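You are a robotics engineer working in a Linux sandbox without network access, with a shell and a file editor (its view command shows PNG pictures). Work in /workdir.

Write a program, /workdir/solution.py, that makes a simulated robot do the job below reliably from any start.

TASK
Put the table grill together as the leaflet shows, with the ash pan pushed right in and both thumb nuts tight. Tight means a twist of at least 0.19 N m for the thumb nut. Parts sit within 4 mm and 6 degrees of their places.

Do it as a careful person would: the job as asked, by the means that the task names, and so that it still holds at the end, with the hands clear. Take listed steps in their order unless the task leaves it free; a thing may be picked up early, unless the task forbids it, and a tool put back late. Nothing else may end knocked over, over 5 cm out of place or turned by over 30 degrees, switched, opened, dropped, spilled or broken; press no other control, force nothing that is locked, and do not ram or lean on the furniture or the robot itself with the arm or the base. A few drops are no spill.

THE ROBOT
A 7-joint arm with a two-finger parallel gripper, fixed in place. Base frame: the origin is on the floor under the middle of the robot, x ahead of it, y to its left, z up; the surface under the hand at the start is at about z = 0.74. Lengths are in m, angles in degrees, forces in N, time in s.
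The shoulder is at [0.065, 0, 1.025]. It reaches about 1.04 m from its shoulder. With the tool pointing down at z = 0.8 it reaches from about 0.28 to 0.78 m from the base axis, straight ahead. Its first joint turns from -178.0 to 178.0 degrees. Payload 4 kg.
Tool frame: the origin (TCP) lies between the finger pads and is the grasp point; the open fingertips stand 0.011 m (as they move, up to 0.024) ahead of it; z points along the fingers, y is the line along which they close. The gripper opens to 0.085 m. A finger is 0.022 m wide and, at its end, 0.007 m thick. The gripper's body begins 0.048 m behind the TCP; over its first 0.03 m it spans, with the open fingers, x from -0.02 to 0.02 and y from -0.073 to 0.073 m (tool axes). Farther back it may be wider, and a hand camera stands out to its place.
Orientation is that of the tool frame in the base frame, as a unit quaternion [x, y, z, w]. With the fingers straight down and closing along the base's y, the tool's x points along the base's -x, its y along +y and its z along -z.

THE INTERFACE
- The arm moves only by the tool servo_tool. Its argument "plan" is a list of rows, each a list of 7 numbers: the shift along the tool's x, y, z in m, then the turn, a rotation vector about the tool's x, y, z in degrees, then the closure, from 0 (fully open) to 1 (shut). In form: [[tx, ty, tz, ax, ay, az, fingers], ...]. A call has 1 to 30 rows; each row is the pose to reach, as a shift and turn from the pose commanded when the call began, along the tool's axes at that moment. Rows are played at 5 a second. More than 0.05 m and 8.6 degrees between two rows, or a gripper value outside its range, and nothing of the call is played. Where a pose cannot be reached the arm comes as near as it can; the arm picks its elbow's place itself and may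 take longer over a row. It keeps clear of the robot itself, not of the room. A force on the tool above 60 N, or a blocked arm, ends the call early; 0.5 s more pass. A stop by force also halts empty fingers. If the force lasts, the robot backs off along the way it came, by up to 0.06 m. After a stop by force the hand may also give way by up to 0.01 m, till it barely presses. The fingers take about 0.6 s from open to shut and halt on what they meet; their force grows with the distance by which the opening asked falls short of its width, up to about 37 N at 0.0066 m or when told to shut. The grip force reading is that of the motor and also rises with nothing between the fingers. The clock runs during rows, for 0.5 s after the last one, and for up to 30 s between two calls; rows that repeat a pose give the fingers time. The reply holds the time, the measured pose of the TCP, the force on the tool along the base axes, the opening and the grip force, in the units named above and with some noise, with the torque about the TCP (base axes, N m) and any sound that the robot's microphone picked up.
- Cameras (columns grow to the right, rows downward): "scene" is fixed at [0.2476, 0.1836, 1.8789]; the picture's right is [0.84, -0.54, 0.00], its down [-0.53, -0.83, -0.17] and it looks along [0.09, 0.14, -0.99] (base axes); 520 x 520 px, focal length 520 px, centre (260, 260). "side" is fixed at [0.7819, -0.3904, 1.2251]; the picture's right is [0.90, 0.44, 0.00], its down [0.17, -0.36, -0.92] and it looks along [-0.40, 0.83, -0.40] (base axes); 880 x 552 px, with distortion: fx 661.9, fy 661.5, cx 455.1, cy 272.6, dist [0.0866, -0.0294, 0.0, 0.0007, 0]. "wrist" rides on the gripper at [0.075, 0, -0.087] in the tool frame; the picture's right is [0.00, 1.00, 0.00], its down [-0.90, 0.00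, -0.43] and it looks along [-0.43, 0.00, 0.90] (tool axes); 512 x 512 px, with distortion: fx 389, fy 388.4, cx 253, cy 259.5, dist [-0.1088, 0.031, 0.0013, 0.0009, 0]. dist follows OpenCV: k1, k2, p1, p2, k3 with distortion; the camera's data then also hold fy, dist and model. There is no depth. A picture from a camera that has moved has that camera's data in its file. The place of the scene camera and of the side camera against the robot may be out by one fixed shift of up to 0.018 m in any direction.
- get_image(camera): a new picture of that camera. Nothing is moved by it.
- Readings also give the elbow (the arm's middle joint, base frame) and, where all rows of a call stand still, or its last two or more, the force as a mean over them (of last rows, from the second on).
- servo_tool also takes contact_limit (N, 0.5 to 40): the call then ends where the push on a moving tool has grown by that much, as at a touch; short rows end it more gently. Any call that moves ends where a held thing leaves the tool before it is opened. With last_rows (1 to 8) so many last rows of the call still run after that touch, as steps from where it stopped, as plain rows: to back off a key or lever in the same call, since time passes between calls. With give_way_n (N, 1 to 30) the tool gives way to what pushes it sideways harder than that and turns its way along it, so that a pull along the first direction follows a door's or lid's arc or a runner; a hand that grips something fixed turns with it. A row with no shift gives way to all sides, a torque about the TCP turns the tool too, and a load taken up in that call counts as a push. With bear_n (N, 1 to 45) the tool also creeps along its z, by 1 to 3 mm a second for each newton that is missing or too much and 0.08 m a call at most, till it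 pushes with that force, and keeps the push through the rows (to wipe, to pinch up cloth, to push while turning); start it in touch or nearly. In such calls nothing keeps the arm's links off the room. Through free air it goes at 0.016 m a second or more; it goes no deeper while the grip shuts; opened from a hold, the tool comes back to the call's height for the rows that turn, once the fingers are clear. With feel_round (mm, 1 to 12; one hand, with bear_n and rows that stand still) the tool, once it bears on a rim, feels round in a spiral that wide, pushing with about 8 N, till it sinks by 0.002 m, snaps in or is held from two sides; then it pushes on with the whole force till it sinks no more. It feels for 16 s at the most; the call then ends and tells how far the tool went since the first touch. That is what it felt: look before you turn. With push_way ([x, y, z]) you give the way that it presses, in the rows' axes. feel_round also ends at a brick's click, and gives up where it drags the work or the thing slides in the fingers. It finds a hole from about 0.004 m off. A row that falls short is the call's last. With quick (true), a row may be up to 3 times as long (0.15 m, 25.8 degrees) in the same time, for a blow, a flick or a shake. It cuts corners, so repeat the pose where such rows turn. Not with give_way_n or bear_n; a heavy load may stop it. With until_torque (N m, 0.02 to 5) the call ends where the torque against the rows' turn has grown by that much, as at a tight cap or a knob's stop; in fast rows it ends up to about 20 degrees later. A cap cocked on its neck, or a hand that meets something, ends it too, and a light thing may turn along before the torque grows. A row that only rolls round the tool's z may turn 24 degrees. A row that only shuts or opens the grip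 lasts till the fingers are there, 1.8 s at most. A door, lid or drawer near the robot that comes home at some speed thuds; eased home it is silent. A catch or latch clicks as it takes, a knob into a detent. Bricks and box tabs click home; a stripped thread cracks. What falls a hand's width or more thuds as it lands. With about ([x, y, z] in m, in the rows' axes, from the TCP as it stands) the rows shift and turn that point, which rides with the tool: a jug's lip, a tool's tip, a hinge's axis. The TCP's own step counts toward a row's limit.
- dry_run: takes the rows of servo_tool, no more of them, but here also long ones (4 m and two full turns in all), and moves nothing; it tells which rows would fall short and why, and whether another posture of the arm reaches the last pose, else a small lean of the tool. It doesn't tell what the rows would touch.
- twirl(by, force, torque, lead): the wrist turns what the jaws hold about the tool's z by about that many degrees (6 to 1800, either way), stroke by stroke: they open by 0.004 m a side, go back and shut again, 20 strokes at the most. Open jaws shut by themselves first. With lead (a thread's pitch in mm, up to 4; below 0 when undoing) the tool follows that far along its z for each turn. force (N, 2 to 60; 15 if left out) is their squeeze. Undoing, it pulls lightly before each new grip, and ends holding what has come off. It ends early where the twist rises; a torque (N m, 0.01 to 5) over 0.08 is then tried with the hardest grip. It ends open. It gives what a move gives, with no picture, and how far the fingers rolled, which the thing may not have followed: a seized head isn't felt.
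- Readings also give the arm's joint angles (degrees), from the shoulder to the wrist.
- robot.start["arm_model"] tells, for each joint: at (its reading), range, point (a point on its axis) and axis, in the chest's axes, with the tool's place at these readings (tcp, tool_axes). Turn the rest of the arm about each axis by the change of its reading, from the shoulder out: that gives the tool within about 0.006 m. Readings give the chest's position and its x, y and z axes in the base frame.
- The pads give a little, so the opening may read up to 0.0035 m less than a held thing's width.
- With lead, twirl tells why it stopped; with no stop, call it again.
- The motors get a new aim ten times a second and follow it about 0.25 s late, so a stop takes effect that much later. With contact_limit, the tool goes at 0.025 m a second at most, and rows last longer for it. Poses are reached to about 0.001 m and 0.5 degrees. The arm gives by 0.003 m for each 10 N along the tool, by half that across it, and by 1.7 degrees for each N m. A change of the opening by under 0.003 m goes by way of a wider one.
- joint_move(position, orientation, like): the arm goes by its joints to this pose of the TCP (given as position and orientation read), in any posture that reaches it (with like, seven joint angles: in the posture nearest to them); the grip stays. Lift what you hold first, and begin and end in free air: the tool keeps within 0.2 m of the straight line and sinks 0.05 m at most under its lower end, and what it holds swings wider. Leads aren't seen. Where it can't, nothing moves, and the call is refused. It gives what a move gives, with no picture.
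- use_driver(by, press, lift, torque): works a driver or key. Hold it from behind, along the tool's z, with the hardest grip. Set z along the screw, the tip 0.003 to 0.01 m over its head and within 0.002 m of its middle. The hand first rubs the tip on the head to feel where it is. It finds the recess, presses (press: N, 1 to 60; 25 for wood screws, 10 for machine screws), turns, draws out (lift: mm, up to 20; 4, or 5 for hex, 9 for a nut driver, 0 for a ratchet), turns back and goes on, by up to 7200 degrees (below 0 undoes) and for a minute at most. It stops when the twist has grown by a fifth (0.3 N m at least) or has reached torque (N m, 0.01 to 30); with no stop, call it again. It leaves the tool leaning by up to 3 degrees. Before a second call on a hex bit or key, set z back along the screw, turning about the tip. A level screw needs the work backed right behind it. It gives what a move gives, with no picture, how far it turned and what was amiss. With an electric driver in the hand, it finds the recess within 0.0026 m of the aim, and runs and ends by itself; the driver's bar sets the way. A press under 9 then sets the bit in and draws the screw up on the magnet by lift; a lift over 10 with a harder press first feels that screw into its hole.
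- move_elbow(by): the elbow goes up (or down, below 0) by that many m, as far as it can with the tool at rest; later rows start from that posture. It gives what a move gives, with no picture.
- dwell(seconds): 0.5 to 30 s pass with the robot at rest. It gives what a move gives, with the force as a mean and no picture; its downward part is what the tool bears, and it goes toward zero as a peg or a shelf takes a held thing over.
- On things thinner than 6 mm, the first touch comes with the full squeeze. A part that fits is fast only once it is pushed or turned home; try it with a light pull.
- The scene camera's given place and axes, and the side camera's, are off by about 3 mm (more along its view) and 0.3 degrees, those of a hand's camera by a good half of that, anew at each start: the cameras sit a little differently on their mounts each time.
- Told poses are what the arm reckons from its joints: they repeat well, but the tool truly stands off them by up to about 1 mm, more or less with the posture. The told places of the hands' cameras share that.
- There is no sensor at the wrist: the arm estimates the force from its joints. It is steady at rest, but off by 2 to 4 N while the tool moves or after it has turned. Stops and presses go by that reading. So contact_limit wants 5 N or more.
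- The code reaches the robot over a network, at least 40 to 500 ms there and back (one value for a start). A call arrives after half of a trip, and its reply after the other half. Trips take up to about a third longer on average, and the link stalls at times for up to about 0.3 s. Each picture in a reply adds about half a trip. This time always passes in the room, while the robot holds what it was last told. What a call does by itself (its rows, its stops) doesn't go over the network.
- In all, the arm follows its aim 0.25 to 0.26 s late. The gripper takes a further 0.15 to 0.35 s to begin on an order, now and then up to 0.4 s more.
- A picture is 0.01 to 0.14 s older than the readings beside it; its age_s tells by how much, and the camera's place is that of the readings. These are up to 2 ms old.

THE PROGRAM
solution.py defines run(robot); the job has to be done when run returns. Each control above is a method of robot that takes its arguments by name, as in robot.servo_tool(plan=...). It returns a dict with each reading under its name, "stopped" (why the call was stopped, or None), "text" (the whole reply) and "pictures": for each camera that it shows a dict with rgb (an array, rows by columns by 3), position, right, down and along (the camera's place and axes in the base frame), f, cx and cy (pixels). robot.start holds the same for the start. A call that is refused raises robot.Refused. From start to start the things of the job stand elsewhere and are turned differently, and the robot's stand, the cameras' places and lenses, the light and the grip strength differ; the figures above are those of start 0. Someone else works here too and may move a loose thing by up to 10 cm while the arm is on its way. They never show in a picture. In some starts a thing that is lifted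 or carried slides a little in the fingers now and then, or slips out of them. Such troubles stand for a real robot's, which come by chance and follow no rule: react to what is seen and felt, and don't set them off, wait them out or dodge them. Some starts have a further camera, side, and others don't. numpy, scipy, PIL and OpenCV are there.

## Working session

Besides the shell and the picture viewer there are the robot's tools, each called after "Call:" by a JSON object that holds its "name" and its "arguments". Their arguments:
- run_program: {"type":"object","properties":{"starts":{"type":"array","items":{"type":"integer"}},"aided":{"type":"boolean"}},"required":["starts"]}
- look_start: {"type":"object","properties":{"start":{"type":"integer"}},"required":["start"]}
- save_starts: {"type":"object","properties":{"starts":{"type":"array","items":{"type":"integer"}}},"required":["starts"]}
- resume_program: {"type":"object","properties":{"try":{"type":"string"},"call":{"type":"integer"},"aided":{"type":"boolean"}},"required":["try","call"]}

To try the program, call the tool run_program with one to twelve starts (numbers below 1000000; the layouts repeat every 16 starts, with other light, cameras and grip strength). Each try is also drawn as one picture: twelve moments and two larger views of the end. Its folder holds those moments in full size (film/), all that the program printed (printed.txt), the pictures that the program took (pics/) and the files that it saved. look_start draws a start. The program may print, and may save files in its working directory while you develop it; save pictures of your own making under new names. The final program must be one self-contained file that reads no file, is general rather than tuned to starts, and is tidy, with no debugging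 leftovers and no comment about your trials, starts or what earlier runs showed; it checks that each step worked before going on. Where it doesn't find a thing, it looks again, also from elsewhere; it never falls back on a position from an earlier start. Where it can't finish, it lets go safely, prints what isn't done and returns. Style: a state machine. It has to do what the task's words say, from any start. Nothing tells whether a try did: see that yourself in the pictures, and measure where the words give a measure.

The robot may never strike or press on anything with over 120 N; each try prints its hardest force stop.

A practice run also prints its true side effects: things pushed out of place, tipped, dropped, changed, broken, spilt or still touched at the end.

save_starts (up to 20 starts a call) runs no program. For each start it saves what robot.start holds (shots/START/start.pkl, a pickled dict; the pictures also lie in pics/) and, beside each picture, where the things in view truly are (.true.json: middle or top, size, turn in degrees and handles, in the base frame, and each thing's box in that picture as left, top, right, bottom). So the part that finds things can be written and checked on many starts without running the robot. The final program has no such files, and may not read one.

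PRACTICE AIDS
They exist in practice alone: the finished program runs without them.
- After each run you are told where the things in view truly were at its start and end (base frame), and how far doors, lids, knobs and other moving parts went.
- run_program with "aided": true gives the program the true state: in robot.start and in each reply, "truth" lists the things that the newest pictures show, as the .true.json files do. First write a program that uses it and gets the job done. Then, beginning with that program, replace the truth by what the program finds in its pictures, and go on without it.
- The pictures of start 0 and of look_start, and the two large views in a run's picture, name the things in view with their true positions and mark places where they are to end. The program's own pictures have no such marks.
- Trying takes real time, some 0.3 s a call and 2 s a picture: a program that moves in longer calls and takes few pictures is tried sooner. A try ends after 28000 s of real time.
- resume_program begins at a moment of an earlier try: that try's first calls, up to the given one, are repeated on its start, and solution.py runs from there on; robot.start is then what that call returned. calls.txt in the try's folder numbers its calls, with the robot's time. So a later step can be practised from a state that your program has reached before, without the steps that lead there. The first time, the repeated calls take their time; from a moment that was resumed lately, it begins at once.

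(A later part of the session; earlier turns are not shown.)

```bash
cd /workdir/dev; ls; wc -l src/*.py; cat build.py; cat src/g_job.py
```

```text
build.py
cam.py
dbg.py
err0.pkl
explib.py
fitbox.py
fitparts.py
lib.py
log0.pkl
log1.pkl
logs.py
meas.py
mont.py
pfit.py
src
src_012
src_014
t.py
t1.py
t10.py
t2.py
t3.py
t4.py
t5.py
t6.py
t7.py
t8.py
t9.py
tl.sh
tr.sh
trace.txt
tune.py
vbox.pkl
vbox2.pkl
x_debug.py
x_exp.py
x_survey.py
z.py
   90 src/a_geometry.py
  156 src/b_shapes.py
  207 src/c_vision.py
  134 src/c_vision2.py
  170 src/d_arm.py
  260 src/e_parts.py
  305 src/f_plan.py
  545 src/g_job.py
 1867 total
import sys,glob
parts=[open(f).read().strip('\n') for f in sorted(glob.glob('/workdir/dev/src/*.py'))]+[open(f).read() for f in sys.argv[1:]]
open('/workdir/solution.py','w').write('\n\n\n'.join(parts)+'\n')
# ---------------------------------------------------------------------- the job

SNUG, TIGHT = 0.15, (0.28, 0.22, 0.195)
PITCH = 1.0 * MM
SWEEPS = [(np.arange(-66, 61, 21), 0.54, 6), (np.arange(-76, 65, 21), 0.56, 16), (np.arange(-76, 65, 21), 0.44, 0)]
MOST_TROUBLES, MOST_VISITS, LONGEST_TIME = 6, 90, 3000


class Job:
    """The state machine: every state is a method that returns the next state."""

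    def __init__(self, robot):
        self.robot, self.arm, self.scene, self.optics = robot, Arm(robot), Scene(), Optics()
        self.views = []
        self.tasks = [(kind, index) for kind in STEPS for index in range(len(kind.seats))]
        self.thing = self.grip = self.held = self.place = self.seat = None
        self.choice = self.wanted = self.origin = None
        self.unchecked = self.tight = False
        self.troubles = self.visits = self.misses = 0
        overview = robot.start["pictures"]["scene"]
        drop = (TABLE - overview["position"][2]) / overview["along"][2]
        self.middle = bearing(np.add(overview["position"], drop * np.array(overview["along"])))

    def run(self):
        state = self.survey
        while state:
            self.visits += 1
            if self.troubles > MOST_TROUBLES or self.visits > MOST_VISITS or self.arm.time > LONGEST_TIME:
                state = self.give_up
            try:
                state = state()
            except (Trouble, self.robot.Refused) as trouble:
                print(f"{state.__name__}: {trouble}")
                self.troubles += 1
                state = None if state == self.give_up else self.recover

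    # ---- seeing

    def look(self):
        picture = self.robot.get_image(camera="wrist")["pictures"]["wrist"]
        return View(picture, self.arm.pose, self.arm.width, self.optics)

    def look_from(self, point, distance, roll):
        """A view of a point from above, the camera turned by roll against the arm's line."""
        for lean in range(0, 50, 4):
            outward = turn("z", bearing(point))
            tool = shift(*point) @ outward @ turn("y", -lean) @ pointing_down(roll) @ shift(0.02, 0, -distance)
            if strain(tool) < 0.8:
                break
        self.travel(within_reach(tool))
        return self.look()

    def sweep(self, offsets, reach=0.54, lean=6):
        """Views from high up along an arc round the shoulder."""
        bearings, views = self.middle + offsets, []
        for angle in sorted(bearings, key=lambda a: a * np.sign(bearings.mean() - bearing(self.arm.pose[:3, 3]))):
            self.travel(shift(*(SHOULDER + reach * heading(angle))[:2], TABLE + 0.41)
                        @ turn("z", angle) @ turn("y", -lean) @ pointing_down(90))
            views.append(self.look())
        return views

    def cover(self):
        return moved(self.scene.box.pose, FIRE_BOX.corners)

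    def whole_chart(self, cover=()):
        corners = [view.tool[:2, 3] + 0.42 * heading(angle)[:2] for view in self.views for angle in range(0, 360, 90)]
        return Chart(self.views, np.min(corners, 0), np.max(corners, 0), cover)

    def fitted(self, but):
        """The box and what sits in it, as things that may hide another."""
        return placed(other for other in self.scene.others(but) if other.seated)

    def spot(self, thing, views, within=0.06):
        """Finds a thing on the table near its known place, standing or toppled; tells whether it is there."""
        is_box = thing.kind is BOX
        chart = Chart(views, thing.pose[:2, 3] - within - 0.12, thing.pose[:2, 3] + within + 0.12,
                      () if is_box else self.cover())
        others, found = [] if is_box else self.scene.others(thing), []
        for kind in thing.kind.upright.lies:
            found += [(merit + 0.1 * (kind is thing.kind), kind, match.pose)
                      for merit, match in find(kind, chart, others, near=(thing.pose, within))
                      if merit > LEAST_MERIT - 0.1 * is_box]
        if not found:
            return False
        _, kind, pose = max(found, key=lambda option: option[0])
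        if is_box:
            self.move_box_to(pose)
        else:
            thing.found_at(kind, on_table(*pose[:2, 3], yaw_of(thing.pose if kind is THUMB_NUT else pose)))
        return True

    def holding(self):
        return self.held is not None and self.arm.width > max(MM, self.grip.width - 0.005)

    def measure_held(self, view, roll=0.0):
        """Fits the part in the fingers, also if it has slid; tells whether that worked."""
        if not self.holding():
            raise Trouble(f"the {self.thing.kind.name} is not in the fingers")
        pads = view.tool @ shift(z=self.grip.tip - 0.008)
        play = 0.1 if self.grip.width < 0.006 else 0.6 + abs(roll) / 3
        match = fit_in_fingers(self.thing.shape, view.tool @ self.held, view, pads, play, self.fitted(self.thing))
        if match.quality > LEAST_QUALITY:
            self.held = inv(view.tool) @ match.pose
        self.thing.pose = view.tool @ self.held
        return match.quality > LEAST_QUALITY

    def measure_box(self, view):
        """Fits the box in a view; tells whether it is in its place, as far as the view shows."""
        box = self.scene.box
        match = Match(FIRE_BOX, on_table(*box.pose[:2, 3], yaw_of(box.pose)), [view],
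                      spread(1.5, 1.5, 0.7, 0, 0, 0.3), blockers=placed([self.thing]) + self.fitted(box))
        if match.count > 60 and match.quality > LEAST_QUALITY:
            self.move_box_to(match.pose)
        return match.count <= 60 or match.quality > LEAST_QUALITY

    def move_box_to(self, pose):
        """Takes note of a new pose of the box, with all that is seated in it."""
        change = pose @ inv(self.scene.box.pose)
        for thing in self.scene.things:
            if thing.seated:
                thing.pose = change @ thing.pose

    def measure_seated(self, views):
        """Fits the part at its seat and cocked in it; gives the likeliest fit."""
        thing, seated = self.thing, self.scene.box.pose @ self.seat
        guesses = [seated @ rest for rest in thing.kind.rests]
        guesses.append(shift(*0.01 * self.scene.box.pose[:3, :3] @ unit(thing.kind.entry)) @ seated)
        for way, axis in ((0, "y"), (1, "x")) * (thing.kind is not ASH_PAN):
            half = thing.shape.corners[..., way].max()
            angle = min(10, np.degrees(0.006 / half)) * (1 - 2 * way)
            for sign in (1, -1):
                pivot = shift(*sign * half * np.eye(3)[way])
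                guesses.append(seated @ pivot @ turn(axis, sign * angle) @ inv(pivot))
        tilt = 0.3 if thing.kind is ASH_PAN else 2
        matches = [Match(thing.shape, guess, views, spread(1.5, 1.5, 1.5, tilt, tilt, 1), blockers=self.fitted(thing))
                   for guess in guesses]
        return max(matches, key=lambda match: match.quality + 0.06 * (matches.index(match) < len(thing.kind.rests)))

    # ---- moving

    def travel(self, goal):
        self.arm.raise_elbow()
        carried = self.thing if self.held is not None else None
        legs = self.scene.route(self.arm.pose, self.arm.roll, goal, self.arm.width, carried, self.held)
        self.arm.follow(legs, *((0.04, 7.5) if carried is None else (0.03, 6.0)))

    def close_on(self, tool, grip):
        """Brings the open fingers round a thing and shuts them."""
        arm = self.arm
        arm.go(within_reach(backed_off(tool, 0.05)))
        if not any(arm.feel(tool, 7.0, 0.004) or apart(arm.pose, tool)[0] < 0.002 for _ in range(2)):
            raise Trouble("the fingers met something")
        arm.settle(tool, 0.8 * MM)
        arm.open_to(0)
        if not max(MM, grip.width - 0.004) < arm.width < grip.width + 0.004:
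            raise Trouble("the fingers did not close on the part")

    def lower(self, tool, direction, past=0.0, limit=6.0):
        """Feels its way to a pose, or a little past it; gives how far it stayed short of it."""
        self.arm.feel(shift(*(past * direction)) @ tool, limit, 0.002)
        return (tool[:3, 3] - self.arm.pose[:3, 3]) @ direction

    def let_go(self, opening):
        self.held = None
        self.arm.open_to(opening)
        self.arm.draw_back(backed_off(self.arm.pose, 0.06))

    def screw(self, place, angle, squeeze, torque):
        """Twirls the nut on and rolls the open hand back at a place; tells whether the twist rose to the torque."""
        arm = self.arm
        stop = arm.note(self.robot.twirl(by=angle, force=squeeze, torque=torque, lead=PITCH / MM))["stopped"]
        arm.closure = closure_for(self.grip.width + 0.009)
        if stop and "torque" not in stop:
            raise Trouble(f"the thumb nut does not turn: {stop}")
        tool = shift(*place) @ pointing_down(bearing(place) + FIRST_ROLL)
        arm.follow([swing(arm.pose, tool, arm.roll, 1.0)], 0.01, 7.5)
        arm.raise_elbow()
        arm.settle(tool, MM)
        return bool(stop)

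    def seated_tool(self, offset):
        """The tool's pose with the held part at an offset (in the box's frame) from its seat."""
        nudge = np.array(self.thing.kind.nudges[self.misses % len(self.thing.kind.nudges)]) * MM
        return self.scene.box.pose @ shift(*(offset + nudge)) @ self.seat @ inv(self.held)

    # ---- states: getting ready

    def survey(self):
        """Looks over the table until the fire box is found."""
        self.views = []
        for offsets in (SWEEPS[0][0], np.array([-100, -83, 75])):
            self.views += self.sweep(offsets)
            chart = self.whole_chart()
            found = find(BOX, chart, [])
            if found and found[0][0] > LEAST_MERIT - 0.1:
                self.scene.box = Thing(BOX, found[0][1].pose)
                self.scene.box.seated = True
                self.scene.things = [self.scene.box] + [
                    Thing(LEAFLET, level @ LEAFLET_LEAN)
                    for score, level in chart.search(leaflet_stencil(), 1) if score > 0.7]
                return self.calibrate
        raise Trouble("the fire box is not in sight")

    def calibrate(self):
        """Views the box from four sides, to tell its front and to learn the camera's true mount."""
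        box = self.scene.box
        close = [self.look_from(moved(box.pose, 0.105 * UP), distance, roll)
                 for distance, roll in ((0.15, 125), (0.09, 45), (0.15, -35), (0.09, -115))]
        views = close + [view for view in self.views if view.sees(box.pose, box.shape.points).mean() > 0.6]
        match = calibrate_mount(FIRE_BOX, box.pose, views)
        turned = Match(FIRE_BOX, match.pose @ turn("z", 180), views, spread(1, 1, 0, 0, 0, 0.5))
        if turned.quality > match.quality:
            match = calibrate_mount(FIRE_BOX, turned.pose, views)
        if match.quality < 0.5:
            raise Trouble("the fire box does not look as it should")
        box.pose = match.pose
        self.views += close
        return self.take_stock

    def take_stock(self):
        """Finds all the parts, looking again from elsewhere for those that are missing."""
        scene = self.scene
        for sweep in (None, *SWEEPS[1:]):
            self.views += self.sweep(*sweep) if sweep else []
            chart = self.whole_chart(self.cover())
            missing = []
            for kind in (ASH_PAN, COAL_GRATE, GRILL_HANDLE, THUMB_NUT, FIRE_BRICK, WIND_SHIELD, COOKING_GRID):
                count = len(kind.seats) - sum(thing.kind is kind for thing in scene.things)
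                found = [match for merit, match in find(kind, chart, scene.things, count)
                         if merit > LEAST_MERIT][:count] if count else []
                scene.things += [Thing(kind, match.pose) for match in found]
                missing += [kind.name] * (count - len(found))
            if not missing:
                scene.outline_table(chart)
                return self.choose
        raise Trouble("not in sight: " + ", ".join(missing))

    def choose(self):
        if not self.tasks:
            return self.finish
        if any(thing.kind.becomes for thing in self.scene.things):
            return self.plan_righting
        return self.arrange if self.tasks[0][0] is ASH_PAN else self.plan_step

    def arrange(self):
        """Makes room for the box to stand where the arm can do every step."""
        self.scene.box_way, self.grip, in_the_way = self.scene.box_plan()
        if not in_the_way:
            return self.slide_box if self.grip else self.plan_step
        moves = {thing: self.scene.relocation(thing, thing.kind.fitting, thing.kind.grips) for thing in in_the_way}
        stuck = [thing for thing in in_the_way if not moves[thing]]
        if all(thing.burden > 3 for thing in stuck):
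            for thing in in_the_way:
                if moves[thing]:
                    self.thing, self.place, (self.choice, self.wanted) = thing, None, moves[thing]
                    return self.fetch
        for thing in stuck:
            thing.burden *= 3
        if stuck[0].burden > 100:
            self.thing = stuck[0]
            raise Trouble(f"the {self.thing.kind.name} is in the way and can't be moved")
        return self.arrange

    def slide_box(self):
        """Leads the box over the table by one of its walls."""
        arm, box, grip, way = self.arm, self.scene.box, self.grip, self.scene.box_way
        self.thing, before = box, box.pose
        arm.open_to(grip.opening)
        self.travel(within_reach(backed_off(box.pose @ grip.pose, 0.07)))
        if not self.spot(box, [self.look()], 0.12):
            return self.seek_box
        if apart(before, box.pose)[0] > 0.006:
            return self.arrange
        self.close_on(box.pose @ grip.pose, grip)
        self.scene.slides += 1
        tools = paced(list(raised(box.pose @ inv(level_poses(way[0])) @ level_poses(way) @ grip.pose, 0.003)), 0.025, 12)
        lag = 0.0
        for tool in tools + tools[-1:] * 2:
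            arm.go(tool @ turn("z", lag), 0.008, 2.5)
            lag = arm.twist_in_fingers(grip.width)
            led = arm.pose @ turn("z", -lag) @ inv(grip.pose)
            box.pose = on_table(*led[:2, 3], yaw_of(led))
        arm.go(box.pose @ grip.pose, 0.008, 4.0)
        arm.open_to(grip.opening)
        arm.go(within_reach(raised(arm.pose, 0.1)))
        return self.arrange if self.spot(box, [self.look()], 0.05) else self.seek_box

    def plan_step(self):
        """Picks the part for the next seat; one that can't go straight there is first laid nearer."""
        scene, (kind, index) = self.scene, self.tasks[0]
        parts = scene.loose(kind)
        self.wanted = scene.usable_grips(parts[0], index)
        if not self.wanted:
            self.thing = scene.box
            raise Trouble(f"the hand does not get to the seat of the {kind.name}")
        options = [(pickup[0], part) for part in parts if (pickup := scene.pickup(part, self.wanted))]
        if options:
            self.thing, self.place, self.choice = min(options, key=lambda option: option[0])[1], index, self.wanted
            return self.fetch
        neighbours = sorted((other for other in scene.loose() if other.kind is not kind),
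                            key=lambda other: min(apart(other.pose, part.pose)[0] for part in parts))
        for thing in parts + neighbours[:4]:
            if thing in parts:
                move = scene.relocation(thing, list(self.wanted))
            elif any(scene.without(thing).relocation(part, list(self.wanted)) for part in parts):
                move = scene.relocation(thing, thing.kind.fitting, thing.kind.grips)
            if move:
                self.thing, self.place, (self.choice, self.wanted) = thing, None, move
                return self.fetch
        self.thing = parts[0]
        raise Trouble(f"the {kind.name} is out of reach")

    def plan_righting(self):
        """Picks the grip that stands a toppled part up; failing that, it is first laid where this can be done."""
        scene = self.scene
        thing = self.thing = next(thing for thing in scene.things if thing.kind.becomes)
        for pose in thing.twins():
            thing.pose = pose
            move = scene.righting(thing) or scene.relocation(thing, thing.kind.fitting)
            if move:
                self.place, (self.choice, self.wanted) = None, move
                return self.fetch
        raise Trouble(f"the {thing.kind.name} has toppled out of reach")

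    # ---- states: fitting a part

    def fetch(self):
        """Looks at the part from close by, takes it and lifts it."""
        arm, thing, kind, before = self.arm, self.thing, self.thing.kind, self.thing.pose
        _, grip, twin, roll = self.scene.pickup(thing, self.choice)
        self.grip, self.origin = grip, None
        arm.open_to(grip.opening)
        self.travel(within_reach(backed_off(twin @ grip.rolled(roll))))
        if not self.spot(thing, [self.look()]):
            return self.seek
        tool = thing.pose @ inv(before) @ twin @ grip.rolled(roll)
        distance, angle = apart(before, thing.pose)
        if thing.kind is not kind or distance > 0.012 or angle > 10 or strain(tool) > 1:
            return self.choose
        self.close_on(tool, grip)
        self.held, self.origin, self.misses = inv(grip.pose), tool @ inv(grip.rolled(roll)), 0
        step = self.scene.way_out(thing, tool, grip.width)
        if step.any():
            arm.follow([[arm.pose, raised(arm.pose, 0.002), shift(*step + 0.002 * UP) @ arm.pose]], 0.008)
        lifted = within_reach(raised(arm.pose, 0.012))
        arm.follow([[arm.pose, lifted, within_reach(raised(lifted, 0.025))]], 0.012, 3.0)
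        measured = self.measure_held(self.look(), roll)
        return self.line_up if measured and self.place is not None else self.set_aside

    def set_aside(self):
        """Sets the held part down at a free spot, a toppled one if possible turned by a quarter."""
        scene, thing, kind, spot = self.scene, self.thing, self.thing.kind, None
        if kind.becomes and self.grip in kind.fitting:
            spot = scene.righting_spot(thing, self.held, self.grip.opening)
        if spot is None:
            spot = scene.best_spot(thing, self.held, self.grip.opening, self.wanted)
        else:
            thing.kind, self.held = kind.becomes, kind.righted(self.held)
            self.wanted, self.origin = thing.kind.fitting, spot
        spot = self.origin if spot is None else spot
        self.travel(raised(spot @ inv(self.held), 0.03))
        if self.measure_held(self.look()):
            self.arm.go(raised(spot @ inv(self.held), 0.012))
        self.lower(spot @ inv(self.held), -UP, 0.0015)
        thing.pose = spot
        self.let_go(self.grip.opening)
        return self.choose

    def line_up(self):
        """Carries the part to its seat's entry, and measures it and the box in one picture."""
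        arm, scene, thing, kind = self.arm, self.scene, self.thing, self.thing.kind
        cost, self.seat = min(((scene.seating_cost(thing, place, self.held, self.grip.width + LETTING_GO), place)
                               for place in thing.twins(kind.seats[self.place])), key=lambda option: option[0])
        if cost == np.inf:
            return self.set_aside
        if apart(arm.pose, self.seated_tool(kind.entry))[0] > 0.01:
            self.travel(self.seated_tool(kind.entry))
        for _ in range(3):
            view = self.look()
            if not self.measure_held(view):
                return self.set_aside
            if not self.measure_box(view):
                return self.seek_box
            distance, angle = apart(arm.pose, self.seated_tool(kind.entry))
            arm.settle(self.seated_tool(kind.entry))
            if distance < 0.004 and angle < 2.5:
                break
        return {ASH_PAN: self.slide_in, THUMB_NUT: self.start_nut}.get(kind, self.lower_in)

    def back_out(self):
        """After a miss: back to the entry, to measure again."""
        if not self.arm.feel(self.seated_tool(self.thing.kind.entry), 20.0, 0.005) and self.holding():
            return self.release
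        self.misses += 1
        if self.misses >= len(self.thing.kind.nudges):
            self.troubles += 1
            return self.set_aside
        return self.seek_box if self.misses == 2 and self.thing.kind is ASH_PAN else self.line_up

    def slide_in(self):
        """Slides the pan through the slot and pushes it right home."""
        arm, inward = self.arm, self.scene.box.pose[:3, 1]
        if not arm.feel(self.seated_tool((0, -0.085, 0.003)), 7.0, 0.003):
            return self.back_out
        if self.lower(self.seated_tool((0, -0.008, 0.0015)), inward, 0, 10.0) > 0.01:
            return self.back_out
        if self.lower(self.seated_tool((0, 0, 0.001)), inward, 0.0035, 7.0) > 0.002:
            return self.back_out
        return self.release

    def lower_in(self):
        """Lowers the part to just above its seat, or as near to it as the fingers can go."""
        thing = self.thing
        goal = self.seated_tool(thing.kind.short * UP)
        expected = goal @ self.held
        if self.lower(goal, -UP) > 0.002:
            return self.back_out
        self.measure_held(self.look())
        distance, angle = apart(thing.pose, expected)
        return self.release if distance < 0.004 and angle < 4 else self.back_out

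    def start_nut(self):
        """Lowers the nut over the stud's tip, down to the first thread."""
        if not 0.003 < self.lower(self.seated_tool((0, 0, 0)), -UP, 0, 5.0) < 0.0095:
            return self.back_out
        return self.tighten

    def tighten(self):
        """Runs the nut down, two turns at a time, then pulls it as tight as the hardest grip allows."""
        lowest = self.seated_tool((0, 0, 0))[:3, 3]
        height = self.arm.pose[2, 3] - lowest[2]
        self.held, self.thing.pose, self.unchecked = None, self.scene.box.pose @ self.seat, True
        for turns in range(2, 14, 2):
            place = lowest + max(height - turns * PITCH, 0) * UP
            if self.screw(place, 720, 15, SNUG) and any(self.screw(place, 60, 60, torque) for torque in TIGHT):
                self.tight = True
                return self.release
        raise Trouble("the thumb nut does not come tight")

    def release(self):
        self.thing.pose, self.unchecked = self.scene.box.pose @ self.seat, True
        self.let_go(self.grip.width + (0.012 if self.thing.kind is THUMB_NUT else LETTING_GO))
        return self.inspect

    def inspect(self):
        """Checks that the part sits in its seat; in doubt, also from other sides."""
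        thing, box, kind = self.thing, self.scene.box, self.thing.kind
        self.arm.open_to(FULL_OPENING)
        side, views = posture(self.arm.pose)[2], []
        for turned in (0, 100, 190):
            views.append(self.look_from(thing.pose[:3, 3] + 0.02 * UP, 0.13, wrap(side - np.copysign(turned, side)))
                         if turned else self.look())
            self.measure_box(views[-1])
            match = self.measure_seated(views)
            errors = [apart(match.pose, box.pose @ self.seat @ rest) for rest in kind.rests]
            standing_out = moved(inv(box.pose), match.pose[:3, 3])[1] - self.seat[1, 3] < -0.002
            if (match.quality > 0.4 and any(distance < 0.004 and angle < 5 for distance, angle in errors)
                    and not (kind is ASH_PAN and standing_out) and (kind is not THUMB_NUT or self.tight)):
                thing.pose, thing.seated = box.pose @ self.seat, True
                self.tasks.pop(0)
                self.troubles, self.visits, self.unchecked, self.tight = 0, 0, False, False
                return self.choose
        if match.quality <= 0.4:
            self.unchecked = False
            raise Trouble(f"the {kind.name} is not in its seat")
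        thing.pose = match.pose
        return self.retake

    def retake(self):
        """Takes a part that sits badly in the fingers again, with the tool as it was at the seat."""
        thing, grip = self.thing, self.grip
        self.troubles += 1
        tool = self.scene.box.pose @ self.seat @ grip.pose
        tips = moved(thing.pose @ grip.pose, grip.tip * UP)
        tool = shift(*tips - moved(tool, grip.tip * UP)) @ tool
        if not self.scene.hand_clear(tool, grip.width + LETTING_GO, thing, -MM):
            raise Trouble(f"the {thing.kind.name} sits badly and is out of the fingers' reach")
        self.arm.open_to(grip.width + LETTING_GO)
        self.travel(within_reach(backed_off(tool, 0.06)))
        self.close_on(tool, grip)
        self.held, self.unchecked = inv(tool) @ thing.pose, False
        on_thread = thing.kind is THUMB_NUT and apart(thing.pose, self.scene.box.pose @ self.seat)[0] < 0.007
        return self.tighten if on_thread else self.back_out

    # ---- states: when something is amiss

    def seek_box(self):
        """Looks for the box when it is not where it was."""
        box = self.scene.box
        self.arm.draw_back(raised(self.arm.pose, 0.03))
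        views = []
        for roll in (60, -60):
            views.append(self.look_from(moved(box.pose, 0.105 * UP), 0.22, roll))
            if self.spot(box, views, 0.13):
                return self.line_up if self.holding() and self.place is not None else self.choose
        raise Trouble("the fire box is not in sight")

    def seek(self):
        """Looks for a part that is not where it was: round that place, back along its way, all over the table."""
        thing = self.thing
        self.arm.open_to(FULL_OPENING)
        thing.pose = on_table(*thing.pose[:2, 3], yaw_of(thing.pose))
        last = thing.pose[:3, 3]
        back = 0 * UP if self.origin is None else self.origin[:3, 3] - last
        views, back = [], unit(back) * min(norm(back), 0.2)
        for share, distance, roll in ((0, 0.27, 70), (0.6, 0.27, -70), (0.3, 0.2, 0)):
            views.append(self.look_from(last + share * back, distance, roll))
            if self.spot(thing, views, 0.16 + share * norm(back)):
                return self.choose
        if self.spot(thing, views + self.sweep(*SWEEPS[self.troubles % len(SWEEPS)]), 0.6):
            return self.choose
        raise Trouble(f"the {thing.kind.name} is not in sight")

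    def recover(self):
        """Keeps what is in the fingers; else opens them, draws back and looks again."""
        arm = self.arm
        if self.scene.table is None:
            arm.draw_back(raised(arm.pose, 0.02))
            return self.survey
        if self.holding():
            arm.draw_back(raised(arm.pose, 0.02))
            return self.set_aside
        if self.held is not None:
            self.thing.pose, self.held = arm.pose @ self.held, None
        if self.grip and arm.width < self.grip.opening - 0.002:
            arm.open_to(self.grip.opening)
        arm.draw_back(backed_off(arm.pose, 0.05))
        if self.thing is None or self.thing.seated:
            return self.seek_box
        return self.inspect if self.unchecked else self.seek

    def finish(self):
        self.arm.draw_back(raised(self.arm.pose, 0.08))
        print("The grill is put together.")

    def give_up(self):
        """Sets down what is held, draws the hand back and tells what is left."""
        print("Not done: " + (", ".join(kind.name for kind, _ in self.tasks) or "drawing the hand back"))
        if self.holding():
            self.arm.feel(raised(self.arm.pose, TABLE - (self.arm.pose @ self.held)[2, 3] - 0.002), 6.0, 0.004)
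        self.let_go(self.grip.opening if self.grip else FULL_OPENING)


def run(robot):
    Job(robot).run()
```

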